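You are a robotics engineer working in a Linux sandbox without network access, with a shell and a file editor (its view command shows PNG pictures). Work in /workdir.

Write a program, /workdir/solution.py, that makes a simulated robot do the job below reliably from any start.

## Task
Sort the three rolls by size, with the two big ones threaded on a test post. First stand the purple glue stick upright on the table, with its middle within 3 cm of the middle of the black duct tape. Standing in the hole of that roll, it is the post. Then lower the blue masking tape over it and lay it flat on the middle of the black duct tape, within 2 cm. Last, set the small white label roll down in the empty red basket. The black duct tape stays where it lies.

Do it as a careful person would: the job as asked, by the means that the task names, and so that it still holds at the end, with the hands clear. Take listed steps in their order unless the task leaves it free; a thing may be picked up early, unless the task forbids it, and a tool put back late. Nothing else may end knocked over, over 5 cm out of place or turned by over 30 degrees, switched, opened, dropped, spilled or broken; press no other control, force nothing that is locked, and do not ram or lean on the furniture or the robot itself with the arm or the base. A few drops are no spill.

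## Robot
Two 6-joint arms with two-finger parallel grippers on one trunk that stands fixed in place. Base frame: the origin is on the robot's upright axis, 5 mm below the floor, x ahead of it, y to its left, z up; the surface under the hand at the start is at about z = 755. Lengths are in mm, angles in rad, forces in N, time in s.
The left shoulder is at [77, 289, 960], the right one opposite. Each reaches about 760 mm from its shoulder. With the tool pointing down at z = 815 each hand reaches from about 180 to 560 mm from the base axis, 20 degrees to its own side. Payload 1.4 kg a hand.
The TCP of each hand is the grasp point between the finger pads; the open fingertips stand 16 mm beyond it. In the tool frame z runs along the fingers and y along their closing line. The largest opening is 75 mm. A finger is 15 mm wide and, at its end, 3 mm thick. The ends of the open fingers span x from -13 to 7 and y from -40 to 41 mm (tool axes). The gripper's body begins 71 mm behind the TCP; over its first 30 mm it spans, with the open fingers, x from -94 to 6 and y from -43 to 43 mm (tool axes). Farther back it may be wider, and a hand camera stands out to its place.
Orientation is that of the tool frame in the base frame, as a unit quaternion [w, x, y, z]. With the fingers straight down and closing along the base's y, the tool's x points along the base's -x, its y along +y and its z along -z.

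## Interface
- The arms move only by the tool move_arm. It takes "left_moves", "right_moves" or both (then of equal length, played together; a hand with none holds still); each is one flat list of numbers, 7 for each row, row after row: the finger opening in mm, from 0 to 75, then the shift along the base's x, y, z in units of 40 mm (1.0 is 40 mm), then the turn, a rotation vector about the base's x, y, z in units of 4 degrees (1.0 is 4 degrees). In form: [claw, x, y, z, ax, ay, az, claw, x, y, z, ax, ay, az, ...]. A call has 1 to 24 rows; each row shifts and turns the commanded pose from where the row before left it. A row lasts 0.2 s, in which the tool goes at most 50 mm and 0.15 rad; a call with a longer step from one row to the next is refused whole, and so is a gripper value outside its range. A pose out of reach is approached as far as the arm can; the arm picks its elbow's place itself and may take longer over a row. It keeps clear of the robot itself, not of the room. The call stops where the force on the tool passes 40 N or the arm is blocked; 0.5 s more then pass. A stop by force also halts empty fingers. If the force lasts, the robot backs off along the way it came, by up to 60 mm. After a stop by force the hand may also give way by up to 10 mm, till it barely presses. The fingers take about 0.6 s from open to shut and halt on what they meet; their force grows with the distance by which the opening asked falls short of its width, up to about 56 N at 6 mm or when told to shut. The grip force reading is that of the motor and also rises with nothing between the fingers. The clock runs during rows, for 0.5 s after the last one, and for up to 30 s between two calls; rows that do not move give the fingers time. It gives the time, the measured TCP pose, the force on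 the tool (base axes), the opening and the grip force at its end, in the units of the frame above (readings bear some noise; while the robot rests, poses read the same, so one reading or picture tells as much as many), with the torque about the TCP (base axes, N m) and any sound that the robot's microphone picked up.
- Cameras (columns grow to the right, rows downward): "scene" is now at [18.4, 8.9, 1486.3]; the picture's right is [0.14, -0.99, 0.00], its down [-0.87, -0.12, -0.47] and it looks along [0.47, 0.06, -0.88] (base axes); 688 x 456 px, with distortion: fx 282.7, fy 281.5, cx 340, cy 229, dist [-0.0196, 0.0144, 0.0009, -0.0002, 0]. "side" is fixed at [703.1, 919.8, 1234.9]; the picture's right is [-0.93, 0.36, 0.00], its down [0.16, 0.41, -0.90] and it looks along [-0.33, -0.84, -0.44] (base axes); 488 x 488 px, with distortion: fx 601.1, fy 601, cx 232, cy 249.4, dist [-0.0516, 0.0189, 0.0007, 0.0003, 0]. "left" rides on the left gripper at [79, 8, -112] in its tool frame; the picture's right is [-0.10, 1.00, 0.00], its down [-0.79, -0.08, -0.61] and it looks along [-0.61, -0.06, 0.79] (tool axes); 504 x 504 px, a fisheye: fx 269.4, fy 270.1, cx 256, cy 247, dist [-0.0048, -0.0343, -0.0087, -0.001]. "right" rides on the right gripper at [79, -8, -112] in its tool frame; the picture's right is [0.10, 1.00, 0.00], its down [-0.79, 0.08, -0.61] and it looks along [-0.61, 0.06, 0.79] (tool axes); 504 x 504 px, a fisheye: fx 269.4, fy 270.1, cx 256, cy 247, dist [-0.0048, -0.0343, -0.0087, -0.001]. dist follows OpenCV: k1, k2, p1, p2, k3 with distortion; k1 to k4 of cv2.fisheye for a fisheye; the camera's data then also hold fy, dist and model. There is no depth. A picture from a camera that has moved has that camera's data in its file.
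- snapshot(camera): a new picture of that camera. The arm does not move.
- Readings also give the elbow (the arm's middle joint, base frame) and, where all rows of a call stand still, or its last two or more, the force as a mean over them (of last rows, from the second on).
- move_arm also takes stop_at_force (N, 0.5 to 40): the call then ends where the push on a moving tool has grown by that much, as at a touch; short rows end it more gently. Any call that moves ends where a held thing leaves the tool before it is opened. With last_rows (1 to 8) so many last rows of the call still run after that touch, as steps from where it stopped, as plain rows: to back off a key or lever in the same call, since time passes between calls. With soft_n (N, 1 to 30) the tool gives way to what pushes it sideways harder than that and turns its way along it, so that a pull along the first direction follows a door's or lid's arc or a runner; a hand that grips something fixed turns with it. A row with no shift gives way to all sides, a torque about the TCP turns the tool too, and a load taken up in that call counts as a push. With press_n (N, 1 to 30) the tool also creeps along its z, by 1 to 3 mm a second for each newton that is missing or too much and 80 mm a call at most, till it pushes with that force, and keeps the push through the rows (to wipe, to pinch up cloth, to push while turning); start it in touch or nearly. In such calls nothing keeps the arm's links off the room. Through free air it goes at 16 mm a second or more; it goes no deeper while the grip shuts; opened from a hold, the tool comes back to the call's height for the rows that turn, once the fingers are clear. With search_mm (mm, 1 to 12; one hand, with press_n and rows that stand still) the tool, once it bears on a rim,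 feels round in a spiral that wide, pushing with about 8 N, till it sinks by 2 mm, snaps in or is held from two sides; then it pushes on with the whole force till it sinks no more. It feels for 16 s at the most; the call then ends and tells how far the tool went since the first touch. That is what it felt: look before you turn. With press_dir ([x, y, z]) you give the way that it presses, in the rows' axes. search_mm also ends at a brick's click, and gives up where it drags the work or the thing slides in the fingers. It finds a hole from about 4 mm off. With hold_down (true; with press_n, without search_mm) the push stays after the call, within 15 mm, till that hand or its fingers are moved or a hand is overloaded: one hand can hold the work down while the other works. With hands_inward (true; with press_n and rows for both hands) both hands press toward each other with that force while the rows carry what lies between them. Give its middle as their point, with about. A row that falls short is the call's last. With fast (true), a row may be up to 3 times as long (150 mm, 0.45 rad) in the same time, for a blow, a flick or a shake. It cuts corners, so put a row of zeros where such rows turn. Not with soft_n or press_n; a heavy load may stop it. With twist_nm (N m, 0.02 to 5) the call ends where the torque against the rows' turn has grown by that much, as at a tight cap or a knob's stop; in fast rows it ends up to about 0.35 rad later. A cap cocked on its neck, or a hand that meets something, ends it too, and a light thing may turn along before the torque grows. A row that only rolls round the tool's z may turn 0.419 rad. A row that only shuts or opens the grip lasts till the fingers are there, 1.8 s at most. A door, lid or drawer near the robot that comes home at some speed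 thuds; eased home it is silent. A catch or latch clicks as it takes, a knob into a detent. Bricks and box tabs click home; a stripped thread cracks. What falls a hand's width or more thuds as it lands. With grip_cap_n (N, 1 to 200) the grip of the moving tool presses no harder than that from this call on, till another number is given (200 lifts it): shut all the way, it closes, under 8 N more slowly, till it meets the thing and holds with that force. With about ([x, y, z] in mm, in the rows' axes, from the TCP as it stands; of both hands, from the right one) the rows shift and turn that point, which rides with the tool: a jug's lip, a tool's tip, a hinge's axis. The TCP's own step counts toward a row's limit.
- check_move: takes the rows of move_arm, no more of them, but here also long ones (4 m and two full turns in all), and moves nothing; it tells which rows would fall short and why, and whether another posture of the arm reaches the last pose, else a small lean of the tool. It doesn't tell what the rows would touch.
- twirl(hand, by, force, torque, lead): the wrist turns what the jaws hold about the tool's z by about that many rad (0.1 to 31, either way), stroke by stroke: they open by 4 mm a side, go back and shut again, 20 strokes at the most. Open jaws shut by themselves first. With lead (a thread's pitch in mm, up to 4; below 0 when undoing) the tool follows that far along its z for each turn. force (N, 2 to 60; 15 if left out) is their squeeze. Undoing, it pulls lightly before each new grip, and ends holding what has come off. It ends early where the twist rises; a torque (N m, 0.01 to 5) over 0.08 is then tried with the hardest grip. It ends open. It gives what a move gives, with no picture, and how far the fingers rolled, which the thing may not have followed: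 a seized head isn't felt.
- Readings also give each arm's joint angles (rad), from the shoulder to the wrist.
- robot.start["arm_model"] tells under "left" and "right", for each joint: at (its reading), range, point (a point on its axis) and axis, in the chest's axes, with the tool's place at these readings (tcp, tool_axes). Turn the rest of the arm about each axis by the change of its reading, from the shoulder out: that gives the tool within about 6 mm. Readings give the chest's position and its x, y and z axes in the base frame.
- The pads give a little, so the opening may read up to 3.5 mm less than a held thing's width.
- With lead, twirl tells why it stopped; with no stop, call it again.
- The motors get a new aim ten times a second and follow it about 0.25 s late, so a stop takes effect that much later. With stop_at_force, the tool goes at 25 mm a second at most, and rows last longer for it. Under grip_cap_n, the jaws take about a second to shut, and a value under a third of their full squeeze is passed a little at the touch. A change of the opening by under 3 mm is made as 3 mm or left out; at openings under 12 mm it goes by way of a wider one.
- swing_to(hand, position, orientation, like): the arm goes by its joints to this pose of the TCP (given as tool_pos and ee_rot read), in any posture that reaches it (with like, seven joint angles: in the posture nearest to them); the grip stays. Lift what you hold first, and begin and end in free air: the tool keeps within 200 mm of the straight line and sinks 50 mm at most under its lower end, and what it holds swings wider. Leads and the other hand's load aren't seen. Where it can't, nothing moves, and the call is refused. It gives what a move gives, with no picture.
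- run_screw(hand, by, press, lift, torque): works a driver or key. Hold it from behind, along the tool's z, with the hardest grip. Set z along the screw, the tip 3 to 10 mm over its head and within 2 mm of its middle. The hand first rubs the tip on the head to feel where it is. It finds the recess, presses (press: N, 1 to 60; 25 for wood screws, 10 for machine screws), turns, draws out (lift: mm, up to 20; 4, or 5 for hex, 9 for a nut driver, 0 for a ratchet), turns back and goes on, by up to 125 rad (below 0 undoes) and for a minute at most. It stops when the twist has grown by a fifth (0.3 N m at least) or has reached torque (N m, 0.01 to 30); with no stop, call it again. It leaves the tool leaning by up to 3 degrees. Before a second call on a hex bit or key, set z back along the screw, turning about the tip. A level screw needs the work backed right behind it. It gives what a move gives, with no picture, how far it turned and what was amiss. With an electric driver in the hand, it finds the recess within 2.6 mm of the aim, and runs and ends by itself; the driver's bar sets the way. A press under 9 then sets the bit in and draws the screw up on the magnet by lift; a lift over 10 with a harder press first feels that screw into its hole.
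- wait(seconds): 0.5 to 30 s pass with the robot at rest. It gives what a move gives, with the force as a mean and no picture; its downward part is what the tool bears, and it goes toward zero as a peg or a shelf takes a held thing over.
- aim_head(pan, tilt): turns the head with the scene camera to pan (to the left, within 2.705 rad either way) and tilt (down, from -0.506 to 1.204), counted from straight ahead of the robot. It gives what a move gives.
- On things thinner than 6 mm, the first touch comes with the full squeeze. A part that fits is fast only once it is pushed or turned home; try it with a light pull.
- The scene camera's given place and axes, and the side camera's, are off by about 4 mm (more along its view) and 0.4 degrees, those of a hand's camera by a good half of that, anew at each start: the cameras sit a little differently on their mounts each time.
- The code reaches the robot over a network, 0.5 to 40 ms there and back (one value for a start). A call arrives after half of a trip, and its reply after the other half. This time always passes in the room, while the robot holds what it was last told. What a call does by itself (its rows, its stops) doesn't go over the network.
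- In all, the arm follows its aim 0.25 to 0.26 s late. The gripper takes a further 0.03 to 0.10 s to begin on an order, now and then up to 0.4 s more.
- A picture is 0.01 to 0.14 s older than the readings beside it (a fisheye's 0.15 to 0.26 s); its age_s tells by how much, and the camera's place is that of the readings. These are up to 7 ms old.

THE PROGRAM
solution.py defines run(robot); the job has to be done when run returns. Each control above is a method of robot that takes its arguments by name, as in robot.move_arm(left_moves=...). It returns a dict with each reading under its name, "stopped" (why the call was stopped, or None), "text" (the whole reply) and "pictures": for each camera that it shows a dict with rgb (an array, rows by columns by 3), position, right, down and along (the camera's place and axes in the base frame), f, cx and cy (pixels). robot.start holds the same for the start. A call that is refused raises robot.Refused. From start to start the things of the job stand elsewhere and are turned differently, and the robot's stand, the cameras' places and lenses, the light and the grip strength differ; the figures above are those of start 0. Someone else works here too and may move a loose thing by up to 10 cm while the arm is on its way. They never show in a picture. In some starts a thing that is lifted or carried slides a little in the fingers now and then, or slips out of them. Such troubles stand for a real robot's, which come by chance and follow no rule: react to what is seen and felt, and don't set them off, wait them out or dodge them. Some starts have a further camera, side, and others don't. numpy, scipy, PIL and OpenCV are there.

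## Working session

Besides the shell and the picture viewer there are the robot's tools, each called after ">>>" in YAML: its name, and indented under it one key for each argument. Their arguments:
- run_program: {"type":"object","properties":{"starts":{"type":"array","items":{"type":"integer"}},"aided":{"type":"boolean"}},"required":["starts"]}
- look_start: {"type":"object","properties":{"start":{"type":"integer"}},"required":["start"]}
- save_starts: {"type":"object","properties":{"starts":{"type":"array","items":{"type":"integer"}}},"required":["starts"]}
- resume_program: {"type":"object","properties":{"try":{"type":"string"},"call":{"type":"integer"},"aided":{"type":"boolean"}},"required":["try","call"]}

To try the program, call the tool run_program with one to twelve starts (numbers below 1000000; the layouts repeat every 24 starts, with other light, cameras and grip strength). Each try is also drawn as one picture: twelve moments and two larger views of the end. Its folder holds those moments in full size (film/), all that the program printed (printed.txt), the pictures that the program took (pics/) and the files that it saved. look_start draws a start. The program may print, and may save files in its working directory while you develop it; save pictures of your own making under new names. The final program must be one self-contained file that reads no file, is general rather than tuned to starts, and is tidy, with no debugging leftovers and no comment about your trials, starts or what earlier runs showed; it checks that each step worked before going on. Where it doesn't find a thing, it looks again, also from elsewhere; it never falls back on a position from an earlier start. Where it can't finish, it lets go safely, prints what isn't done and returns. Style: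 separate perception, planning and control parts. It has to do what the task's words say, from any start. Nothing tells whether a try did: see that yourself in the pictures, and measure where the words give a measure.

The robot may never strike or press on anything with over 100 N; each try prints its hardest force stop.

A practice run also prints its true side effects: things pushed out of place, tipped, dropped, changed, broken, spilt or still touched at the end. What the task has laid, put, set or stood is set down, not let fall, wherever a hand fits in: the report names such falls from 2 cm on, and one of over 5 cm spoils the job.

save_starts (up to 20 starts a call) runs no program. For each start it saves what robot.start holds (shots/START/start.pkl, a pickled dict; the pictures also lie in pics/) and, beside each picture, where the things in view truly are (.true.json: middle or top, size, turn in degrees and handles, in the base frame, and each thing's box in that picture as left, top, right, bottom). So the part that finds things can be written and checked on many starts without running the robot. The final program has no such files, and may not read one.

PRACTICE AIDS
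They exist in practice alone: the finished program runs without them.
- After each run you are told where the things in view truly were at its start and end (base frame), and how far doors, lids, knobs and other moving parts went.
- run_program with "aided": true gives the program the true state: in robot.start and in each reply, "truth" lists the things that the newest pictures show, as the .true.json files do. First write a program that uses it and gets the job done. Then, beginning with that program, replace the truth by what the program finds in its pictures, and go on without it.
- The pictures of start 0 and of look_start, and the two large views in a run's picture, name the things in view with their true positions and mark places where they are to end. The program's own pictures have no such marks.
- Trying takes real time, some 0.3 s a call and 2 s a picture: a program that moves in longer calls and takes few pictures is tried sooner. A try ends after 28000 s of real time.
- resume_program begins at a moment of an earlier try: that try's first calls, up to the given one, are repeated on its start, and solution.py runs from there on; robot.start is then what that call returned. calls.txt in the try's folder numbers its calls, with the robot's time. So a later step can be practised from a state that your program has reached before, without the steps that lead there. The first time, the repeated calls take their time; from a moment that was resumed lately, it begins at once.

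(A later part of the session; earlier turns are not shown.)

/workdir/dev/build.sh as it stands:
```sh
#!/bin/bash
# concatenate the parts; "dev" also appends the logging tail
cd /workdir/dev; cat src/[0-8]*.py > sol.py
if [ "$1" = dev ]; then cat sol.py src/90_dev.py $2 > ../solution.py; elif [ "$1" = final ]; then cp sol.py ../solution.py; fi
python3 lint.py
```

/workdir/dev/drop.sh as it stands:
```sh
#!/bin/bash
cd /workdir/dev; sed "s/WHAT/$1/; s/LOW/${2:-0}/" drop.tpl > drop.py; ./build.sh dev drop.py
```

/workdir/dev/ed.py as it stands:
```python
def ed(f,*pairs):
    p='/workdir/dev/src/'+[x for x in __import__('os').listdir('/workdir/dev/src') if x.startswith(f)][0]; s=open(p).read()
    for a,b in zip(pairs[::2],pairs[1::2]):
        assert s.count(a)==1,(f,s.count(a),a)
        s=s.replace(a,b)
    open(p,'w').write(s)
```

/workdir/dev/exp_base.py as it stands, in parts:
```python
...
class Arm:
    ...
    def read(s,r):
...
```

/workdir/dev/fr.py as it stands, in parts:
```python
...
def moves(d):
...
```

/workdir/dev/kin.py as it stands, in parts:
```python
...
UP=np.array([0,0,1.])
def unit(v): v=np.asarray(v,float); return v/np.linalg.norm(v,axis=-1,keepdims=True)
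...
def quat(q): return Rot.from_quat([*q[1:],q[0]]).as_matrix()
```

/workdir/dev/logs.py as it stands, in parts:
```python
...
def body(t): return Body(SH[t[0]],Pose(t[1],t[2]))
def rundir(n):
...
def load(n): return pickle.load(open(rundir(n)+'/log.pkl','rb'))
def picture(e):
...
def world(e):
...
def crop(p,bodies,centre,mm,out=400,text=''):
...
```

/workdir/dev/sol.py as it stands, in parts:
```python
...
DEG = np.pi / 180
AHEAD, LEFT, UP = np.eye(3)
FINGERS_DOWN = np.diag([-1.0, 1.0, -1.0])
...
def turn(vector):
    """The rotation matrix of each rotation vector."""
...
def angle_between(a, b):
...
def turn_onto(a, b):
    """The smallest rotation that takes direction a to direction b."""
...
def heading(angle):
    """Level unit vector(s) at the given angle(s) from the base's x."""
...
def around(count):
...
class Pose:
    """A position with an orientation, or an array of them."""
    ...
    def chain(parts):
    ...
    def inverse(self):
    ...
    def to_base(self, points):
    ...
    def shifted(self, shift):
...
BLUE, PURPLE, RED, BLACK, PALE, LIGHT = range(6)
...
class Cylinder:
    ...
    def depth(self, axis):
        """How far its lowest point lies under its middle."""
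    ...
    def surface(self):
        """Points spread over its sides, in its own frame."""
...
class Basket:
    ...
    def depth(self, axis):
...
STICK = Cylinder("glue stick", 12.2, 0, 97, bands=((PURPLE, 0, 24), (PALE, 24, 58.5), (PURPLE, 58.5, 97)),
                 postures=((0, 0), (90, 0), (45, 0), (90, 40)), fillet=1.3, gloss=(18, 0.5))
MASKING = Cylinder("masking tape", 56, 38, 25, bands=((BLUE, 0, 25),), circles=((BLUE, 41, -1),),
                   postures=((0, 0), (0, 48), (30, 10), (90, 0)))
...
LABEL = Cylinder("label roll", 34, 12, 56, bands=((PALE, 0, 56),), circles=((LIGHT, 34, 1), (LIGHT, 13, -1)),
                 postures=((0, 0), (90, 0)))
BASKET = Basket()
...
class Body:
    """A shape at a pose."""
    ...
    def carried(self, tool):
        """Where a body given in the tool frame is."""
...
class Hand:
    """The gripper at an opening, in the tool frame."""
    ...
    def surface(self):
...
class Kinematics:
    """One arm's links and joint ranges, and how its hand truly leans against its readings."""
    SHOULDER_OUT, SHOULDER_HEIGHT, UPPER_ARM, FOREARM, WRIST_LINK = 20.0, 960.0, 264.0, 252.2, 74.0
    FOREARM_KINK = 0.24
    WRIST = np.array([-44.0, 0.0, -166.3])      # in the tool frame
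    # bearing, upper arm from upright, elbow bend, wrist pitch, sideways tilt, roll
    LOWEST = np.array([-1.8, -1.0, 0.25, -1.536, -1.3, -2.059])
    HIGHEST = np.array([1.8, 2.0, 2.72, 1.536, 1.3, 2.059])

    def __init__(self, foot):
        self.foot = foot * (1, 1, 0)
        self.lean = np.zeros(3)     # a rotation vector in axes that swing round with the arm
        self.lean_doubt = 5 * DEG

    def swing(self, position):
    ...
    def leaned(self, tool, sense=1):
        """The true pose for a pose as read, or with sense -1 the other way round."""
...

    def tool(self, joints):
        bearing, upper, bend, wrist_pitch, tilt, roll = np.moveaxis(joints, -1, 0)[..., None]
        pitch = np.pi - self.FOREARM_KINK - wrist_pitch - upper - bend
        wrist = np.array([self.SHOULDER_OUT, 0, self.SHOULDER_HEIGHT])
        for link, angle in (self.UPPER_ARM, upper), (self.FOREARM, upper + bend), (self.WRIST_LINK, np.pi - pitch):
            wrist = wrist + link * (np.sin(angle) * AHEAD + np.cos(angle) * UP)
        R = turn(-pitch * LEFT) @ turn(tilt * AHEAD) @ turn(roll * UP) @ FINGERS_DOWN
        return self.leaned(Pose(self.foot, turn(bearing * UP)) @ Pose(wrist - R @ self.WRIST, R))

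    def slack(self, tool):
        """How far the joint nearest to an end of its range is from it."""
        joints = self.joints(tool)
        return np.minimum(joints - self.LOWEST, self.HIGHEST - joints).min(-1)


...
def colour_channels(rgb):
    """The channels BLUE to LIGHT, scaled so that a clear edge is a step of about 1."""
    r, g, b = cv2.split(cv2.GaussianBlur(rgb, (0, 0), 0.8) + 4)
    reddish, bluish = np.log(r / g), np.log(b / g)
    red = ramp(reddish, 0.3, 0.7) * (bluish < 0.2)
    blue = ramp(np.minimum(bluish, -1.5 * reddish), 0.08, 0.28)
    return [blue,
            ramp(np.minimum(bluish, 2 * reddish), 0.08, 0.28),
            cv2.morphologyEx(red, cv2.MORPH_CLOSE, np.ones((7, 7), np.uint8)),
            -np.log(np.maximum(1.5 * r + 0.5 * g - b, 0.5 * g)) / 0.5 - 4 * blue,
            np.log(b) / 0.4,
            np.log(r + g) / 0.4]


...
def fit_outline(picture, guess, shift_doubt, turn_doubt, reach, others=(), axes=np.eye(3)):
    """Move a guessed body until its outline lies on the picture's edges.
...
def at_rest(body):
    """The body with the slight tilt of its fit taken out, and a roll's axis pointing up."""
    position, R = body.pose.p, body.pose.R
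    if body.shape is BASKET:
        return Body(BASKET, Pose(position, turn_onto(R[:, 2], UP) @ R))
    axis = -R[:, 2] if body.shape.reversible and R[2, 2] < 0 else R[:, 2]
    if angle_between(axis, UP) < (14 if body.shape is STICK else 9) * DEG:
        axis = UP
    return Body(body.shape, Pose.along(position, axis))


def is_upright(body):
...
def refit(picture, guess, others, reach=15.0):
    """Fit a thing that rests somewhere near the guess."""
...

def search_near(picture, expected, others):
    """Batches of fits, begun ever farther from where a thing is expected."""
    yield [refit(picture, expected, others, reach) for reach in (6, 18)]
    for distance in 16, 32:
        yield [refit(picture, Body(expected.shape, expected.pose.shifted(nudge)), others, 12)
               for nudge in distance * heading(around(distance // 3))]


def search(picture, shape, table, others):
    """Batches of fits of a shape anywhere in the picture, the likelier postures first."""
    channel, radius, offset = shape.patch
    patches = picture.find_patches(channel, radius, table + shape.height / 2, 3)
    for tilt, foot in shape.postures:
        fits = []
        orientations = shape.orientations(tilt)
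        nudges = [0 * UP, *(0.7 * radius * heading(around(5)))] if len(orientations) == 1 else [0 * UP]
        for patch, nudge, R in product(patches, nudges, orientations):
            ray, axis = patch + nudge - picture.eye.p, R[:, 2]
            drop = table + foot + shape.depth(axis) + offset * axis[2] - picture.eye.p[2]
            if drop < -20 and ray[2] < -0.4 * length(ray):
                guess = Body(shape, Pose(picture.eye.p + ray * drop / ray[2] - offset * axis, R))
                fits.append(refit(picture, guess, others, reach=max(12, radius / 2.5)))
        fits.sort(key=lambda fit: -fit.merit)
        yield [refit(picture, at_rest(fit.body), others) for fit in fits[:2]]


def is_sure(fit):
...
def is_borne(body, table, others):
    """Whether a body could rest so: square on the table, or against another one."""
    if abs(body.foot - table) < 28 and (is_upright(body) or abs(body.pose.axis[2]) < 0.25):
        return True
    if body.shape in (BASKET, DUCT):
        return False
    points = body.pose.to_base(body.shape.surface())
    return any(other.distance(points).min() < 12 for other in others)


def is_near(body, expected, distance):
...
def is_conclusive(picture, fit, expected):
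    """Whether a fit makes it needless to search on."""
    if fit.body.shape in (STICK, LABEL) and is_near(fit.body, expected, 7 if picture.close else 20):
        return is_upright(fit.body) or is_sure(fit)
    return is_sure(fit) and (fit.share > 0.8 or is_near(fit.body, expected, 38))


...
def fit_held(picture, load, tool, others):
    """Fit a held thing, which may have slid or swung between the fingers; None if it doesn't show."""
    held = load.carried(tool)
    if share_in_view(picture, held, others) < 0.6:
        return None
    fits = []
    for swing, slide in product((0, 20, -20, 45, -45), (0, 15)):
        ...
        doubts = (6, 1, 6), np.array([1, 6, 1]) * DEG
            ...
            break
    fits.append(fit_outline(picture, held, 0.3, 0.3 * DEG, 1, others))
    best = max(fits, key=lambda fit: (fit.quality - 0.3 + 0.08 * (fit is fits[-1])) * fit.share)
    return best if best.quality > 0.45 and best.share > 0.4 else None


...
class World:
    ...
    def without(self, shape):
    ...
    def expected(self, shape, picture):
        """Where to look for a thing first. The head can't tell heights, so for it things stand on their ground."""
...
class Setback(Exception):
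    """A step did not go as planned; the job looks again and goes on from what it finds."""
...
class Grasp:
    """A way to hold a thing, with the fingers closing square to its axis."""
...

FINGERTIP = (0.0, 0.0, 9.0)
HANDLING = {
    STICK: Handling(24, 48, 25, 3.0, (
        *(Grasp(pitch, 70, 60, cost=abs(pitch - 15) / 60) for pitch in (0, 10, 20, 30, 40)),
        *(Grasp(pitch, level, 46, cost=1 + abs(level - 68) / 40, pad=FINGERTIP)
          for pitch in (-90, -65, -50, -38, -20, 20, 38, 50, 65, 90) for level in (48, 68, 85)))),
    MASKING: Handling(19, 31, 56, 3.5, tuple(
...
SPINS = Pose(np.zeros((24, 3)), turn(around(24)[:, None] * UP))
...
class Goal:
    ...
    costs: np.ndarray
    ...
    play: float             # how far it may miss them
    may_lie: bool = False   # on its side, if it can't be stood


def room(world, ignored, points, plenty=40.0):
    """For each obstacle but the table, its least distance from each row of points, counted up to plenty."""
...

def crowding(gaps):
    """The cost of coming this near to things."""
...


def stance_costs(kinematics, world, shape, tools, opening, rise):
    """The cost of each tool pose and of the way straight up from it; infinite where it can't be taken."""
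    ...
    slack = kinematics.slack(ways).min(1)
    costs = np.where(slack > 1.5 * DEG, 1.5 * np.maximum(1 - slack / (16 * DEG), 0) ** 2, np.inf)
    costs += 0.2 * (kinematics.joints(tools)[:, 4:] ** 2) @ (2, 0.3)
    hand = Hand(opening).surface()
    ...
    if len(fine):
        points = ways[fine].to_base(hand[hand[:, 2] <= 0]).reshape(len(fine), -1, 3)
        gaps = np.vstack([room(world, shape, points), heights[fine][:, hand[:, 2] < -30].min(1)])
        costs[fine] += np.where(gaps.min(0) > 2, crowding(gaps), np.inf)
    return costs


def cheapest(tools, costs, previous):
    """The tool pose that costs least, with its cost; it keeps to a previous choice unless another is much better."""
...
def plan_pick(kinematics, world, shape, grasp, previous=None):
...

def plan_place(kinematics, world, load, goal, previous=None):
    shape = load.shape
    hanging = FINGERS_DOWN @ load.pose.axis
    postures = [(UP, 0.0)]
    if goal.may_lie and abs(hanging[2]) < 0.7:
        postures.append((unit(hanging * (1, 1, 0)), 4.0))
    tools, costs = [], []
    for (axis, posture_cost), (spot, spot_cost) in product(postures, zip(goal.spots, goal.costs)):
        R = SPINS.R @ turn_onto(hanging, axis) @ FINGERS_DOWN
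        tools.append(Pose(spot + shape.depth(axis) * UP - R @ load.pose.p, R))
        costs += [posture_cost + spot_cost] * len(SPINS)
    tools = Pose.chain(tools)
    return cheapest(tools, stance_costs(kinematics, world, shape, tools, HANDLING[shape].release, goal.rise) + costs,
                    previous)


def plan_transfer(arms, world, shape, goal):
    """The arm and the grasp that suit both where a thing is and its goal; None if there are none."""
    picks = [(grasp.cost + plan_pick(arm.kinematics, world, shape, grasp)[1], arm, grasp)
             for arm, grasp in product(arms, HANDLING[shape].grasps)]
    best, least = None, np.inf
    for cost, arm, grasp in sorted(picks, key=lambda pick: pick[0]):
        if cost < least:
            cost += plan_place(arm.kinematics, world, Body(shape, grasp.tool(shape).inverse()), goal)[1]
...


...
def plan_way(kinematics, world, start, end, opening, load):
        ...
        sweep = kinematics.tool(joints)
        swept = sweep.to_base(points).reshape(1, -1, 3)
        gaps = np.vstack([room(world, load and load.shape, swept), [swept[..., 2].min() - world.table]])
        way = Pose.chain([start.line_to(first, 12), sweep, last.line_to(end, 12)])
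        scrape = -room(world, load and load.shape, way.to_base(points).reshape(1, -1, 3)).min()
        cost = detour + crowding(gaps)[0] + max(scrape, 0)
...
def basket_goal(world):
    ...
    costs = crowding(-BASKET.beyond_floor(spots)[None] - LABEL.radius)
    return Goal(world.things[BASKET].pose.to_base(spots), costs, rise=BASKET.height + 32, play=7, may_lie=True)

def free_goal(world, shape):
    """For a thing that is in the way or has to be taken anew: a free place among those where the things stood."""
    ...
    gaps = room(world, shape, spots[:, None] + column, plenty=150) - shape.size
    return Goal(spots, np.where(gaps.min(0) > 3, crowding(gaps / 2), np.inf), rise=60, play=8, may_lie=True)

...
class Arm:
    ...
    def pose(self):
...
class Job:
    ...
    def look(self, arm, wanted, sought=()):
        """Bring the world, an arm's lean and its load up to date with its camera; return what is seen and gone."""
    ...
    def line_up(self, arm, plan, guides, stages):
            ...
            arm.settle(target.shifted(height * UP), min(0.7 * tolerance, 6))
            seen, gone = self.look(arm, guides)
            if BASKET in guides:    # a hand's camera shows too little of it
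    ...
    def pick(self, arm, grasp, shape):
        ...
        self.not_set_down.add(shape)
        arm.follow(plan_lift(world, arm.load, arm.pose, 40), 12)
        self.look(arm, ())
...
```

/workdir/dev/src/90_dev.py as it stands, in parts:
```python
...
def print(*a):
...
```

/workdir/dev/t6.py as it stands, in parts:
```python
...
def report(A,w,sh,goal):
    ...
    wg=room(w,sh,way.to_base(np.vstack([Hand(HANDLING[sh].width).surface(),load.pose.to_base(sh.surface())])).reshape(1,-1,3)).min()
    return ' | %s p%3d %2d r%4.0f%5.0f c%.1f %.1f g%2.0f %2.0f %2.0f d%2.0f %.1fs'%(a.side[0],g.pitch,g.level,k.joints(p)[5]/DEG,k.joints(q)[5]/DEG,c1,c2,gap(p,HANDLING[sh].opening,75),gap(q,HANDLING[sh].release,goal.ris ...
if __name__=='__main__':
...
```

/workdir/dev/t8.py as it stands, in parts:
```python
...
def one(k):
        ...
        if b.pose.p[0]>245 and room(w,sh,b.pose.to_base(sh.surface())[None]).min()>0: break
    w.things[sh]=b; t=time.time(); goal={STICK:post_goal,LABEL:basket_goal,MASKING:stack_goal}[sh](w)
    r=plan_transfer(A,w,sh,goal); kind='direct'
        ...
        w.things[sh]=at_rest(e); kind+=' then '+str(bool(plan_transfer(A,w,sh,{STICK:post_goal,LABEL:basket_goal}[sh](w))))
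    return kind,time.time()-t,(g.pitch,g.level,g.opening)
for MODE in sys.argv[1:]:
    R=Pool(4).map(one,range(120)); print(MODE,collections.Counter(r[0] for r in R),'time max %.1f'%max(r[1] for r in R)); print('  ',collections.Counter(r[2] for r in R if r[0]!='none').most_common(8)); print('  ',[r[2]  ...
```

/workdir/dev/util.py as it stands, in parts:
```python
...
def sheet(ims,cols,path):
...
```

View /workdir/dev/a.png

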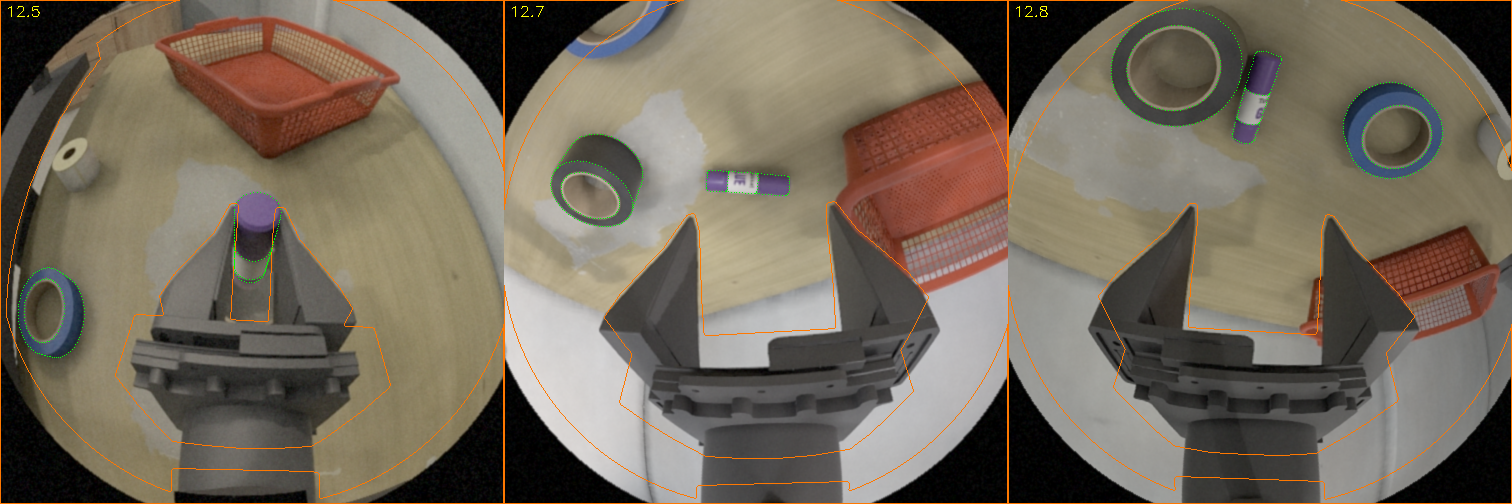

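```bash
cd /workdir/dev && python3 - <<'E'
from logs import *
e=load('12.9')[41]; p=picture(e); w=world(e)
f=refit(p,Body(LABEL,Pose(np.array([266.,67,776]))),[],12)
g=fit_outline(p,f.body,20,15*DEG,8); print(f.body.pose.p,f.body.pose.axis/DEG,f.quality,g.body.pose.p,g.body.pose.axis/DEG,g.quality)
g=fit_outline(p,g.body,20,15*DEG,8); print(g.body.pose.p,g.body.pose.axis/DEG,g.quality)
ims=[crop(p,[f.body],f.body.pose.p,150,350),crop(p,[g.body],f.body.pose.p,150,350)]
r,gr,b=cv2.split(cv2.GaussianBlur(p.rgb,(0,0),.8)+4); rgb=p.rgb
for c in p.channels[PALE],np.log(b/r)/.2:
    p.rgb=np.dstack([(c-np.median(c[100:220,150:330]))*60+80]*3); ims.append(crop(p,[],f.body.pose.p,150,350))
sheet(ims,4,'a.png')
for n,(u,v) in dict(top=(215,195),side=(240,150),sidelow=(240,115),table=(180,170),table2=(240,230)).items(): print(n,rgb[v-2:v+3,u-2:u+3].mean((0,1)))
E
for d in ../runs/00[89]_* ../runs/012_*; do echo -n "${d##*/} "; grep "^    l " $d/trace.txt | tail -1 | sed 's/.*lean//' | tr '\n' ' '; grep "^    r " $d/trace.txt | tail -1 | sed 's/.*lean//'; done | column -c 160
```

```text
[263.6  83.9 794.5] [-7.3  4.2 56.7] 0.8638385888237313 [263.6  83.7 794.5] [-7.3  4.3 56.7] 0.8389850314900467
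[263.6  83.8 794.5] [-7.4  4.3 56.7] 0.8440527626954989
top [124.9 115.9  88.2]
side [85.9 80.8 72.1]
sidelow [73.9 68.8 62. ]
table [73.9 65.4 45.3]
table2 [101.4  90.6  63.5]bash: column: command not found
```

View /workdir/dev/a.png

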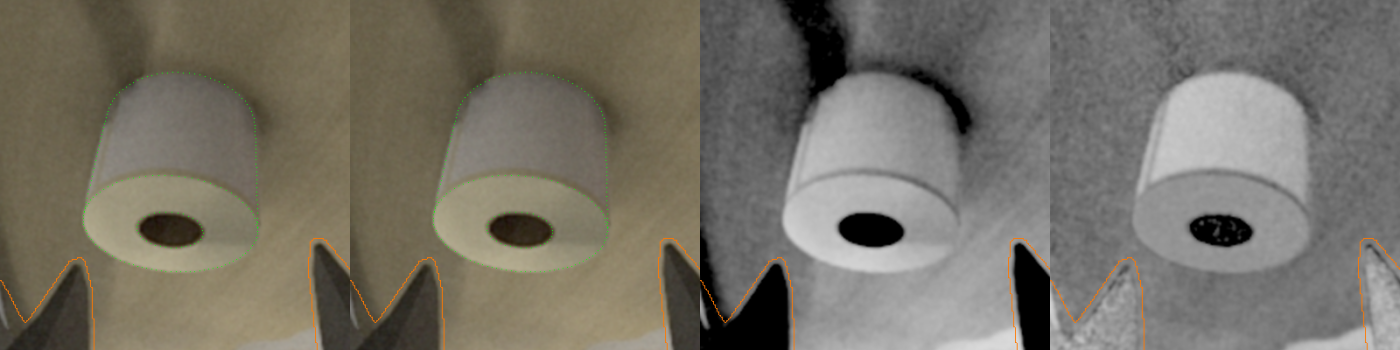

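```bash
cd /workdir/dev && cat > t10.py <<'E'
from logs import *
import sol
from multiprocessing import Pool
KS=0,.5,1,1.6
def one(d):
    out=[]
    for i,e in enumerate(pickle.load(open(d+'/log.pkl','rb'))):
        B=[(body(t),'') for t in e['fits'] if t[0] in('label roll',)]+[(body(t),'held') for t in e['held'] if t[0]=='label roll' and e['cam']!='scene']
        if i%4==0: B+=[(body(t),'') for t in e['fits'] if t[0] in('glue stick','duct tape')]
        if not B or (e['cam']=='scene' and i%4): continue
        p=picture(e); r,g,b=cv2.split(cv2.GaussianBlur(p.rgb,(0,0),.8)+4)
        for bd,tag in B:
            q=[]
            for k in KS:
                p.channels[PALE]=(np.log(b)+k*np.log(b/r))/.4
                f=fit_outline(p,bd,3,1*DEG,5,[body(t) for t in e['fits']+e['held'] if t[0]!=bd.shape.name]); q.append(f.quality)
            if f.share>.5: out.append((bd.shape.name+tag+(' head' if e['cam']=='scene' else ' hand'),q))
    return out
R=sum(Pool(2).map(one,glob.glob('/workdir/runs/00[89]_*')+glob.glob('/workdir/runs/012_*')),[])
for n in sorted({r[0] for r in R}):
    Q=np.array([r[1] for r in R if r[0]==n]); print(n,len(Q),*['%s %s'%(t,(100*np.percentile(Q,t,axis=0)).round()) for t in (2,10,50)])
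E
OMP_NUM_THREADS=1 python3 t10.py; for d in ../runs/00[89]_* ../runs/012_*; do  grep "^    l " $d/trace.txt | tail -1 | sed 's/.*lean//' | tr '\n' ' '; grep "^    r " $d/trace.txt | tail -1 | sed 's/.*lean//' | tr '\n' ';'; done
```

```text
duct tape hand 66 2 [74. 73. 75. 74.] 10 [92. 92. 91. 91.] 50 [96. 96. 96. 96.]
duct tape head 47 2 [50. 50. 50. 51.] 10 [93. 94. 94. 95.] 50 [96. 96. 96. 96.]
glue stick hand 69 2 [63. 64. 63. 63.] 10 [69. 69. 68. 68.] 50 [84. 84. 84. 81.]
glue stick head 63 2 [68. 67. 69. 69.] 10 [75. 73. 72. 73.] 50 [85. 85. 84. 83.]
label roll hand 162 2 [60. 63. 64. 64.] 10 [72. 74. 76. 77.] 50 [87. 86. 88. 88.]
label roll head 60 2 [76. 78. 80. 81.] 10 [82. 84. 84. 85.] 50 [93. 93. 93. 93.]
label rollheld hand 112 2 [48. 53. 54. 55.] 10 [79. 82. 83. 84.] 50 [89. 89. 89. 89.]
 [-3.3 -0.3]  [0.8 -1.2]; [0.6 -0.3]  [0.7 2.4]; [2.9 0.7]  [-1.6 -1.3]; [-0.1 4.7]  [-1.3 6.0]; [0.6 3.3]  [-1.3 -1.0]; [-1.6 1.0]  [-0.2 1.3]; [-1.0 -3.5]  [1.6 3.7]; [-3.7 0.6]  [-1.4 4.3]; [-1.4 -2.2]  [-0.5 -4.1]; [-0.6 4.4]  [1.1 0.4]; [0.0 0.0]  [-1.3 -1.5]; [-1.0 8.7]  [1.1 -0.0]; [-1.9 1.0]  [0.7 -2.0]; [-0.9 -0.6]  [-0.9 1.5]; [-0.4 0.0]  [-2.4 -0.5]; [0.0 0.0]  [-2.1 -4.5]; [-1.6 0.6]  [-0.3 -1.3]; [-0.6 4.7]  [1.1 -0.0]; [-1.9 -1.2]  [2.2 0.4]; [0.5 -0.5]  [0.3 1.7]; [-1.5 0.4]  [-0.7 -2.6]; [0.4 0.6]  [-0.2 3.0]; [1.6 2.2]  [-1.2 0.0]; [-0.0 -4.2]  [0.5 -2.9]; [-2.1 -2.5]  [-0.5 -4.8]; [-0.0 4.9]  [-0.7 0.2]; [0.0 0.0]  [-0.8 -1.4]; [0.0 0.0]  [0.9 -1.1];
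```

```bash
cd /workdir/dev && python3 - <<'E'
from ed import ed
ed('10','np.log(b) / 0.4,','np.log(b * b / r) / 0.4,')
ed('00','''LOWEST = np.array([-1.8, -1.0, 0.25,''','''LOWEST = np.array([-1.8, -1.0, 0.0,''',
'''    def tool(self, joints):
        bearing, upper, bend, wrist_pitch, tilt, roll = np.moveaxis(joints, -1, 0)[..., None]
        pitch = np.pi - self.FOREARM_KINK - wrist_pitch - upper - bend
        wrist = np.array([self.SHOULDER_OUT, 0, self.SHOULDER_HEIGHT])
        for link, angle in (self.UPPER_ARM, upper), (self.FOREARM, upper + bend), (self.WRIST_LINK, np.pi - pitch):
            wrist = wrist + link * (np.sin(angle) * AHEAD + np.cos(angle) * UP)
        R = turn(-pitch * LEFT) @ turn(tilt * AHEAD) @ turn(roll * UP) @ FINGERS_DOWN
        return self.leaned(Pose(self.foot, turn(bearing * UP)) @ Pose(wrist - R @ self.WRIST, R))
''','''    def link_ends(self, joints):
        """Where the elbow, the end of the forearm and the wrist are."""
        slopes = np.cumsum(joints[..., 1:4, None] + [[0], [0], [self.FOREARM_KINK]], -2)
        out = heading(joints[..., :1])
        links = [[self.UPPER_ARM], [self.FOREARM], [self.WRIST_LINK]] * (np.sin(slopes) * out + np.cos(slopes) * UP)
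        shoulder = self.foot + self.SHOULDER_OUT * out + self.SHOULDER_HEIGHT * UP
        return np.moveaxis(shoulder + np.cumsum(links, -2), -2, 0)

    def tool(self, joints):
        bearing, upper, bend, wrist_pitch, tilt, roll = np.moveaxis(joints, -1, 0)[..., None]
        pitch = np.pi - self.FOREARM_KINK - wrist_pitch - upper - bend
        R = turn(bearing * UP) @ turn(-pitch * LEFT) @ turn(tilt * AHEAD) @ turn(roll * UP) @ FINGERS_DOWN
        return self.leaned(Pose(self.link_ends(joints)[2] - R @ self.WRIST, R))

    def forearm(self, tool):
        """Points along the middle of the forearm and the wrist."""
        elbow, end, wrist = self.link_ends(self.joints(tool))
        return np.stack([wrist, *np.linspace(end, elbow, 6)[:4]], -2)
''',
'''        """How far the joint nearest to an end of its range is from it."""
        joints = self.joints(tool)
        return np.minimum(joints - self.LOWEST, self.HIGHEST - joints).min(-1)
''','''        """How far the joint nearest to an end of its range is from it. A slight bend of the elbow counts little."""
        joints = self.joints(tool)
        slack = np.minimum(joints - self.LOWEST, self.HIGHEST - joints).min(-1)
        return np.minimum(slack, 0.43 * joints[..., 2] ** 2)
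''','''    FOREARM_KINK = 0.24
''','''    FOREARM_KINK, FOREARM_RADIUS = 0.24, 42.0
''')
ed('20','< (14 if body.shape is STICK else 9) * DEG','< 13 * DEG',
'''    for distance in 16, 32:
        yield [refit(picture, Body(expected.shape, expected.pose.shifted(nudge)), others, 12)
               for nudge in distance * heading(around(distance // 3))]
''','''    across = turn_onto(UP, unit(picture.eye.p - expected.pose.p) if picture.close else UP)
    for distance in 16, 32, 48:
        nudges = distance * heading(around(distance // 3)) @ across.T
        yield best_refits(picture, [Body(expected.shape, expected.pose.shifted(n)) for n in nudges], others, 12)
''',
'''def search_near(''','''def best_refits(picture, guesses, others, reach):
    """Fit from each guess, then go on from the two that did best."""
    fits = sorted((refit(picture, guess, others, reach) for guess in guesses), key=lambda fit: -fit.merit)
    return [refit(picture, at_rest(fit.body), others, reach) for fit in fits[:2] for reach in (6, 15)]


def search_near(''',
'''        fits = []
        orientations''','''        guesses = []
        orientations''',
'''                guess = Body(shape, Pose(picture.eye.p + ray * drop / ray[2] - offset * axis, R))
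                fits.append(refit(picture, guess, others, reach=max(12, radius / 2.5)))
        fits.sort(key=lambda fit: -fit.merit)
        yield [refit(picture, at_rest(fit.body), others) for fit in fits[:2]]
''','''                guesses.append(Body(shape, Pose(picture.eye.p + ray * drop / ray[2] - offset * axis, R)))
        yield best_refits(picture, guesses, others, max(12, radius / 2.5))
''',
'abs(body.foot - table) < 28 and','abs(body.foot - table) < 35 and',
'return is_upright(fit.body) or is_sure(fit)','return is_upright(fit.body) and fit.quality > 0.6 or is_sure(fit)',
'''    fits.append(fit_outline(picture, held, 0.3, 0.3 * DEG, 1, others))
    best = max(fits, key=lambda fit: (fit.quality - 0.3 + 0.08 * (fit is fits[-1])) * fit.share)
''','''    unchanged = fit_outline(picture, held, 0.3, 0.3 * DEG, 1, others)

    def evidence(fit):
        surprise = 0.08 * (fit is not unchanged) + 0.2 * angle_between(fit.body.pose.axis, held.pose.axis)
        return (fit.matched - 0.3 * fit.shown) / max(fit.whole, unchanged.whole) - surprise

    best = max([unchanged, *fits], key=evidence)
''')
ed('30','''        *(Grasp(pitch, level, 46, cost=1 + abs(level - 68) / 40, pad=FINGERTIP)
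          for pitch in (-90, -65, -50, -38, -20, 20, 38, 50, 65, 90) for level in (48, 68, 85)))),''',
'''        *(Grasp(pitch, level, opening, cost=1 + abs(level - 68) / 40 + (46 - opening) / 20, pad=FINGERTIP)
          for pitch, level in (*product((-65, -50, -38, -20, 20, 38, 50, 65), (68, 85)),
                               *product((-110, -90, 90, 110), (14, 48, 85))) for opening in (46, 35)))),''',
'FINGERTIP = (0.0, 0.0, 9.0)','FINGERTIP = (0.0, 0.0, 10.0)',
'''    may_lie: bool = False   # on its side, if it can't be stood
''','''    exact: bool = True      # it has to stand, with its place in the camera's view; else it may even lie
''','play=7, may_lie=True','play=7, exact=False','play=8, may_lie=True','play=8, exact=False',
'''    postures = [(UP, 0.0)]
    if goal.may_lie and''','''    blind = hanging[0] < -np.sin(43 * DEG)      # the gripper would be between its camera and the place
    postures = [(UP, np.inf if goal.exact and blind else 0.0)]
    if not goal.exact and''',
'''    costs = np.where(slack > 1.5 * DEG, 1.5 * np.maximum(1 - slack / (16 * DEG), 0) ** 2, np.inf)
''','''    strain = np.maximum(1 - slack / (16 * DEG), 0)
    costs = np.where(slack > 1.5 * DEG, 1.5 * strain ** 2 + 3 * strain ** 8, np.inf)
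''',
'''        points = ways[fine].to_base(hand[hand[:, 2] <= 0]).reshape(len(fine), -1, 3)
        gaps = np.vstack([room(world, shape, points), heights[fine][:, hand[:, 2] < -30].min(1)])
''','''        gaps = np.vstack([arm_room(kinematics, world, shape, ways[fine], hand[hand[:, 2] <= 0]),
                          heights[fine][:, hand[:, 2] < -30].min(1)])
''',
'''def crowding(gaps):''','''def arm_room(kinematics, world, ignored, ways, points):
    """For each obstacle but the table, how near the forearm or points of the tool come to it on each way."""
    rows, radius = (len(ways), -1, 3), kinematics.FOREARM_RADIUS
    return np.minimum(room(world, ignored, ways.to_base(points).reshape(rows)),
                      room(world, ignored, kinematics.forearm(ways).reshape(rows), plenty=2 * radius) - radius)


def crowding(gaps):''',
'''        swept = sweep.to_base(points).reshape(1, -1, 3)
        gaps = np.vstack([room(world, load and load.shape, swept), [swept[..., 2].min() - world.table]])
''','''        gaps = np.vstack([arm_room(kinematics, world, None, sweep[None], points),
                          [sweep.to_base(points)[..., 2].min() - world.table]])
''',
'''-room(world, load and load.shape, way.to_base(points).reshape(1, -1, 3)).min()''','''-arm_room(kinematics, world, None, way[None], points).min()''')
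ed('50','arm.pose, 40), 12)','arm.pose, 60), 12)',
"seen, gone = self.look(arm, guides)","seen, gone = self.look(arm, guides, sought=guides[:1] if stage == 0 else ())")
E
./build.sh; python3 - <<'E'
from logs import *
from kin import quat
e=load('12.9')[16]; w=world(e); K=Kinematics(np.array([60,-300,0.])); w.things[BASKET]=Body(BASKET,Pose(np.array([563,162,803.]),turn(-72*DEG*UP)))
for n,k,r in pickle.load(open(rundir('12.9')+'/moves.pkl','rb')):
    if n in (42,45,47,48):
        t=Pose(np.array(r['right_tool_pos']),quat(r['right_ee_rot'])); print(n,w.things[BASKET].distance(K.forearm(t)),K.link_ends(K.joints(t))[0]-r['right_elbow'],K.tool(K.joints(t)).p-t.p,w.things[BASKET].distance(t.to_base(Hand(60).surface())).min())
for r,ii in (('11.1',(13,)),('12.2',(12,13)),('12.5',(11,12,14))):
    L=load(r)
    for i in ii:
        e=L[i]
        if not e['heldin']: continue
        ld,tp,tR=e['heldin']; f=fit_held(picture(e),body(ld),Pose(tp,tR),world(e).without(STICK)); print(r,i,f and (round(f.body.pose.tilt/DEG),round(f.quality,2)),[t['tilt'] for t in e['truth'] if t['name']=='glue stick'])
E
python3 t9.py 12.9:41:lab
python3 - <<'E'
s=open('/workdir/dev/t8.py').read()
a,b=s.index('    w.things[sh]=b;'),s.index('for MODE')
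s=s[:a]+'''    w.things[sh]=b; t=time.time(); kind=''; first=None
    for k in range(4):
        goal={STICK:post_goal,LABEL:basket_goal,MASKING:stack_goal}[sh](w); r=plan_transfer(A,w,sh,goal); c='D'
        if not r: goal=free_goal(w,sh); r=plan_transfer(A,w,sh,goal); c='A'
        if not r: return kind+'none',time.time()-t,(s,b.pose.p.round(),round(h/DEG))
        a,g=r; first=first or g; load=Body(sh,g.tool(sh).inverse()); e=load.carried(plan_place(a.kinematics,w,load,goal)[0]); kind+=c.lower() if e.pose.tilt>1 else c; w.things[sh]=at_rest(e)
        if c=='D': break
    return kind,time.time()-t,(first.pitch,first.level,first.opening)
'''+s[b:].replace('Pool(4)','Pool(2)')
open('/workdir/dev/t8.py','w').write(s)
s=open('/workdir/dev/t6.py').read().replace('HANDLING[sh].opening','g.opening'); open('/workdir/dev/t6.py','w').write(s)
E
export OMP_NUM_THREADS=1 OPENBLAS_NUM_THREADS=1; python3 t8.py lie lean top label labelup; python3 t6.py | tail -20 | sed 's/ [0-9.]*s//g; s/  */ /g'
```

```text
42 [105.2 164.8 200.2 239.8 281.7] [ 0.2 -0.3 -0.2] [-0.  0.  0.] 30.947184618911145
45 [ 78.7 133.8 174.1 217.1 261.5] [-0.2 -0.1  0.1] [ 0.  0. -0.] 32.93826107762182
47 [ 58.7 114.5 155.9 199.8 244.8] [ 0.4 -0.3  0.3] [-0. -0.  0.] 26.785742438291237
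48 [ 54.7 112.2 152.7 196.2 240.9] [-0.  -0.3  0.3] [-0.  0.  0.] 22.595586050389166
11.1 13 (90, np.float64(0.6)) [89]
12.2 12 (87, np.float64(0.69)) [89]
12.2 13 (0, np.float64(0.73)) [22]
12.5 11 (88, np.float64(0.74)) [88]
12.5 12 (2, np.float64(0.62)) [4]
12.5 14 (0, np.float64(0.59)) [4]
12.9:41:lab expected [263.4 114.4 777.7] share 1.00 true [260. 111. 776.]
    [265. 103. 772.] t3 q0.24 s1.00 c-0.21 b1 | [265. 103. 772.] t3 q0.24 s1.00 c-0.21 b1 |
    [264.  84. 795.] t8 q0.86 s1.00 c0.41 b1 | [264.  82. 785.] t8 q0.44 s1.00 c-0.01 b1 |
    [264.  83. 794.] t8 q0.86 s1.00 c0.41 b1 | [264.  84. 794.] t8 q0.86 s1.00 c0.41 b1 |
    [261.  91. 818.] t3 q0.28 s0.95 c-0.17 b0 | [261.  91. 818.] t3 q0.27 s0.95 c-0.18 b0 |
    [264.  84. 795.] t8 q0.86 s1.00 c0.41 b1 | [264.  84. 795.] t8 q0.85 s1.00 c0.40 b1 |
    [270.  87. 791.] t83 q0.45 s1.00 c-0.30 b1 | [269.  96. 797.] t74 q0.41 s1.00 c-0.34 b0 |
lie Counter({'D': 40, 'AD': 33, 'aaaa': 26, 'aD': 13, 'aAD': 4, 'none': 3, 'aaaD': 1}) time max 6.4
   [((65, 85, 46), 26), ((110, 48, 46), 18), ((-65, 68, 46), 11), ((-50, 68, 46), 10), ((65, 68, 46), 9), ((110, 85, 46), 8), ((-65, 85, 46), 7), ((65, 85, 35), 5)]
   [(19, array([652., -47., 764.]), 285), (19, array([648., -85., 764.]), 212), (13, array([620., -10., 766.]), 355)]
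lean Counter({'D': 114, 'aD': 5, 'aAD': 1}) time max 2.3
   [((50, 85, 46), 46), ((-38, 85, 46), 42), ((65, 85, 46), 21), ((90, 85, 46), 6), ((65, 68, 46), 2), ((-20, 85, 46), 1), ((38, 85, 46), 1), ((65, 68, 35), 1)]
   []
top Counter({'D': 99, 'aaaa': 16, 'aD': 3, 'aaAD': 2}) time max 5.8
   [((65, 85, 46), 39), ((-38, 85, 46), 34), ((65, 68, 46), 14), ((110, 48, 46), 9), ((110, 14, 46), 7), ((-38, 68, 46), 5), ((50, 85, 46), 5), ((110, 85, 46), 2)]
   []
label Counter({'D': 64, 'd': 38, 'none': 18}) time max 0.6
   [((44, 34, 75), 26), ((-75, 30, 75), 18), ((-35, 30, 75), 17), ((90, 30, 75), 13), ((44, 44, 75), 10), ((-45, 30, 75), 6), ((-60, 30, 75), 5), ((55, 30, 75), 5)]
   [(1, array([600., 214., 796.]), 184), (7, array([601., 269., 788.]), 225), (15, array([419., 122., 786.]), 320), (16, array([587., 144., 792.]), 8), (10, array([377., 373., 780.]), 85), (18, array([331., 385., 780.]), 175)]
labelup Counter({'D': 119, 'AD': 1}) time max 0.7
   [((44, 34, 75), 47), ((36, 44, 75), 10), ((28, 44, 75), 10), ((36, 34, 75), 9), ((20, 34, 75), 9), ((10, 44, 75), 8), ((20, 44, 75), 7), ((0, 34, 75), 6)]
   []
 0 | r p 10 70 r 1 -7 c0.0 0.1 g40 25 37 d 0 | r p 10 18 r 14 -12 c0.0 1.8 g39 11 32 d 0 | l p 36 34 r -34 -32 c0.1 0.4 g30 32 31 d 0
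 1 | r p 30 70 r -2 6 c0.0 0.3 g40 22 38 d 0 | r p 10 18 r 0 -16 c0.0 1.8 g31 11 35 d 0 | l p 20 34 r -57 -6 c0.1 2.2 g35 11 35 d 0
 2 | r p 30 70 r 4 4 c0.0 0.3 g40 22 38 d 0 | r p 20 18 r 8 -20 c0.0 1.9 g30 11 35 d 0 | l p 36 44 r -46 17 c0.1 1.5 g40 9 34 d 0
 3 | r p 20 70 r -6 -6 c0.0 0.2 g40 24 38 d 0 | r p 10 18 r 1 -30 c0.0 1.9 g40 10 35 d 0 | l p 44 34 r -97 -2 c0.4 0.7 g34 25 37 d 0
 4 | r p 10 70 r -2 -5 c0.0 0.1 g32 25 36 d 0 | r p 0 18 r -16 0 c0.2 1.6 g25 12 18 d 0 | l p 44 34 r -37 0 c1.2 0.0 g13 30 25 d 0
 5 | r p 10 70 r -45 -4 c0.1 0.1 g29 25 21 d 0 | r p 0 18 r 45 -11 c0.0 1.6 g30 12 16 d25 | l p 44 34 r -48 10 c0.2 0.2 g29 24 40 d 0
 6 | r p 20 70 r -6 -6 c0.0 0.2 g40 24 38 d 0 | r p 10 18 r 11 -46 c0.0 1.9 g33 11 35 d 0 | l p 44 34 r -7 -26 c0.0 0.7 g34 30 31 d 0
 7 | r p 40 70 r 2 5 c0.0 0.4 g36 20 36 d 0 | r p 10 18 r -4 -17 c0.0 1.9 g40 11 29 d 0 | l p 36 44 r 4 -0 c0.0 1.5 g40 9 40 d 0
 8 | r p 30 70 r -7 -7 c0.0 0.3 g40 22 36 d 0 | r p 10 18 r -2 2 c0.0 1.8 g40 11 31 d 0 | l p 44 34 r -36 11 c0.1 0.2 g40 28 28 d 0
 9 | r p 10 70 r -2 -1 c0.0 0.1 g40 25 38 d 0 | r p 10 18 r 17 6 c0.0 1.8 g33 11 35 d 0 | l p 36 34 r -53 7 c0.2 0.0 g34 30 37 d 0
10 | l p 30 70 r 2 0 c0.0 0.3 g40 22 34 d 0 | r p 10 18 r 4 -15 c0.0 1.8 g40 11 35 d 0 | l p 44 34 r 57 3 c0.4 0.0 g27 30 28 d 0
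11 | r p 30 70 r -5 1 c0.0 0.3 g40 22 35 d 0 | r p 20 18 r 3 -23 c0.0 2.0 g34 11 35 d 0 | l p 44 34 r -32 -0 c0.7 0.0 g24 30 28 d 0
12 | r p 20 70 r -3 3 c0.0 0.2 g40 24 36 d 0 | r p 10 18 r -7 -3 c0.0 1.8 g40 11 33 d 0 | l p 20 34 r -26 7 c0.0 1.2 g38 20 38 d 0
13 | r p 40 70 r 25 6 c0.2 0.4 g26 20 31 d 0 | r p 30 18 r 7 -2 c0.0 1.8 g35 13 35 d 0 | l p 20 34 r 2 -0 c0.0 1.1 g39 21 40 d 0
14 | r p 20 70 r 6 0 c0.0 0.2 g40 24 37 d 0 | l p 10 18 r -15 13 c0.0 1.8 g31 11 15 d 0 | l p 10 44 r 41 -37 c0.0 0.3 g30 26 40 d 0
15 | r p 10 70 r 6 7 c0.0 0.1 g40 25 36 d 0 | r p 10 18 r 10 2 c0.0 1.8 g40 11 30 d 0 | l p 20 34 r -40 -16 c0.6 2.0 g18 12 25 d 0
16 | r p 20 70 r -5 -2 c0.0 0.2 g40 24 36 d 0 | r p 10 18 r -19 -10 c0.0 1.8 g31 11 32 d 0 | l p 44 34 r -11 -22 c0.0 0.3 g40 25 40 d 0
17 | l p 20 70 r 2 4 c0.0 0.2 g40 24 38 d 0 | r p 0 18 r 64 4 c0.1 1.6 g35 12 30 d 0 | l p 44 34 r -67 15 c0.3 0.5 g40 21 34 d 0
18 | l p 20 70 r -2 -0 c0.0 0.2 g40 24 38 d 0 | r p 10 18 r 9 14 c0.0 1.8 g35 11 12 d25 | l p 28 34 r 87 8 c0.5 0.0 g22 30 26 d 0
19 | r p 40 70 r 26 -7 c0.1 0.4 g33 20 35 d 0 | r p 20 18 r -1 -17 c0.0 1.9 g40 11 35 d 0 | l p 36 34 r -64 -6 c0.2 0.2 g35 27 40 d 0
```

```bash
cd /workdir/dev && python3 - <<'E'
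from ed import ed
ed('00','0.24, 42.0','0.24, 60.0')
s=open('src/30_planning.py').read()
a,b=s.index('def plan_place('),s.index('def plan_transfer(')
s=s[:a]+'''def plan_place(kinematics, world, load, goal, previous=None):
    """The best tool pose at which to let a load go, with its cost."""
    shape, hanging = load.shape, FINGERS_DOWN @ load.pose.axis

    def stances(axis, twist, middle):
        R = SPINS.R @ twist @ FINGERS_DOWN
        tools = Pose.chain([Pose(spot + shape.depth(axis) * UP - R @ middle, R) for spot in goal.spots])
        costs = stance_costs(kinematics, world, shape, tools, HANDLING[shape].release, goal.rise)
        return tools, costs + np.repeat(goal.costs, len(SPINS))

    tools, costs = stances(UP, turn_onto(hanging, UP), load.pose.p)
    if goal.exact and hanging[0] < -np.sin(43 * DEG):
        costs += np.inf     # the gripper would hide the place from its camera
    if not goal.exact and abs(hanging[2]) < 0.7:
        # It may be laid down, best where a hand can then take it at a slant to stand it up.
        axis = unit(hanging * (1, 1, 0))
        lying, lying_costs = stances(axis, turn_onto(hanging, axis), load.pose.p)
        retaking_costs = stances(axis, turn(25 * DEG * np.cross(UP, axis)), FINGERTIP)[1]
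        tools, costs = Pose.chain([tools, lying]), np.r_[costs, 4 + lying_costs + np.minimum(retaking_costs, 5)]
    return cheapest(tools, costs, previous)


'''+s[b:]
open('src/30_planning.py','w').write(s)
E
./build.sh; python3 -c "
from sol import *
for p in (-50,50): print(p, FINGERS_DOWN@Grasp(p,85,46).tool(STICK).inverse().axis)"
export OMP_NUM_THREADS=1 OPENBLAS_NUM_THREADS=1; python3 t8.py lie top labelup; python3 t6.py | tail -20 | sed 's/ [0-9.]*s//g; s/  */ /g' | cut -d'|' -f4 | tr '\n' '|'
```

```text
-50 [-0.76604444  0.          0.64278761]
50 [0.76604444 0.         0.64278761]
lie Counter({'aD': 41, 'D': 39, 'AD': 33, 'aAD': 4, 'none': 3}) time max 3.7
   [((65, 85, 46), 24), ((110, 48, 46), 16), ((-50, 68, 46), 11), ((65, 68, 46), 10), ((-65, 68, 46), 9), ((-65, 85, 46), 6), ((65, 85, 35), 5), ((110, 85, 46), 5)]
   [(19, array([652., -47., 764.]), 285), (19, array([648., -85., 764.]), 212), (13, array([620., -10., 766.]), 355)]
top Counter({'D': 99, 'aD': 19, 'aaD': 2}) time max 3.3
   [((65, 85, 46), 39), ((-38, 85, 46), 34), ((65, 68, 46), 14), ((110, 48, 46), 8), ((-38, 68, 46), 5), ((50, 85, 46), 5), ((110, 14, 46), 5), ((110, 85, 46), 3)]
   []
labelup Counter({'D': 118, 'AD': 1, 'none': 1}) time max 1.1
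   [((44, 34, 75), 48), ((36, 44, 75), 10), ((28, 44, 75), 10), ((36, 34, 75), 9), ((20, 34, 75), 9), ((10, 44, 75), 8), ((20, 44, 75), 7), ((0, 34, 75), 6)]
   [(1, array([625., 277., 790.]), 359)]
 l p 36 34 r -34 -32 c0.1 0.4 g30 32 31 d 0| l p 20 34 r -57 -6 c0.1 2.2 g35 11 35 d 0| l p 36 44 r -46 17 c0.1 1.5 g40 9 34 d 0| l p 44 34 r -97 -2 c0.4 0.7 g34 25 37 d 0| l p 44 34 r -37 0 c1.2 0.0 g13 30 25 d 0| l p 44 34 r -48 10 c0.2 0.2 g29 24 40 d 0| l p 44 34 r -7 -26 c0.0 0.7 g34 30 31 d 0| l p 36 44 r 4 -0 c0.0 1.5 g40 9 40 d 0| l p 44 34 r -36 11 c0.1 0.2 g40 28 28 d 0| l p 36 34 r -53 7 c0.2 0.0 g34 30 37 d 0| l p 44 34 r 57 3 c0.4 0.0 g27 30 28 d 0| l p 44 34 r -32 -0 c0.7 0.0 g24 30 28 d 0| l p 20 34 r -26 7 c0.0 1.2 g38 20 38 d 0| l p 20 34 r 2 -0 c0.0 1.1 g39 21 40 d 0| l p 10 44 r 41 -37 c0.0 0.3 g30 26 40 d 0| l p 20 34 r -40 -16 c0.6 2.0 g18 12 25 d 0| l p 44 34 r -11 -22 c0.0 0.3 g40 25 40 d 0| l p 44 34 r -67 15 c0.3 0.5 g40 21 34 d 0| l p 28 34 r 87 8 c0.5 0.0 g22 30 26 d 0| l p 36 34 r -64 -6 c0.2 0.2 g35 27 40 d 0|
```

```bash
cd /workdir/dev && python3 - <<'E'
from ed import ed
ed('50',"seen, gone = self.look(arm, guides, sought=guides[:1] if stage == 0 else ())","seen, gone = self.look(arm, guides)",
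'''        world = self.world

        def plan(previous):
            return plan_pick(''','''        world, planned_for = self.world, self.world.things[shape]

        def plan(previous):
            if not is_near(world.things[shape], planned_for, 55):
                raise Setback(f"the {shape.name} is not where it was")
            return plan_pick(''')
E
./drop.sh STICK
```

```text
(no output)
```

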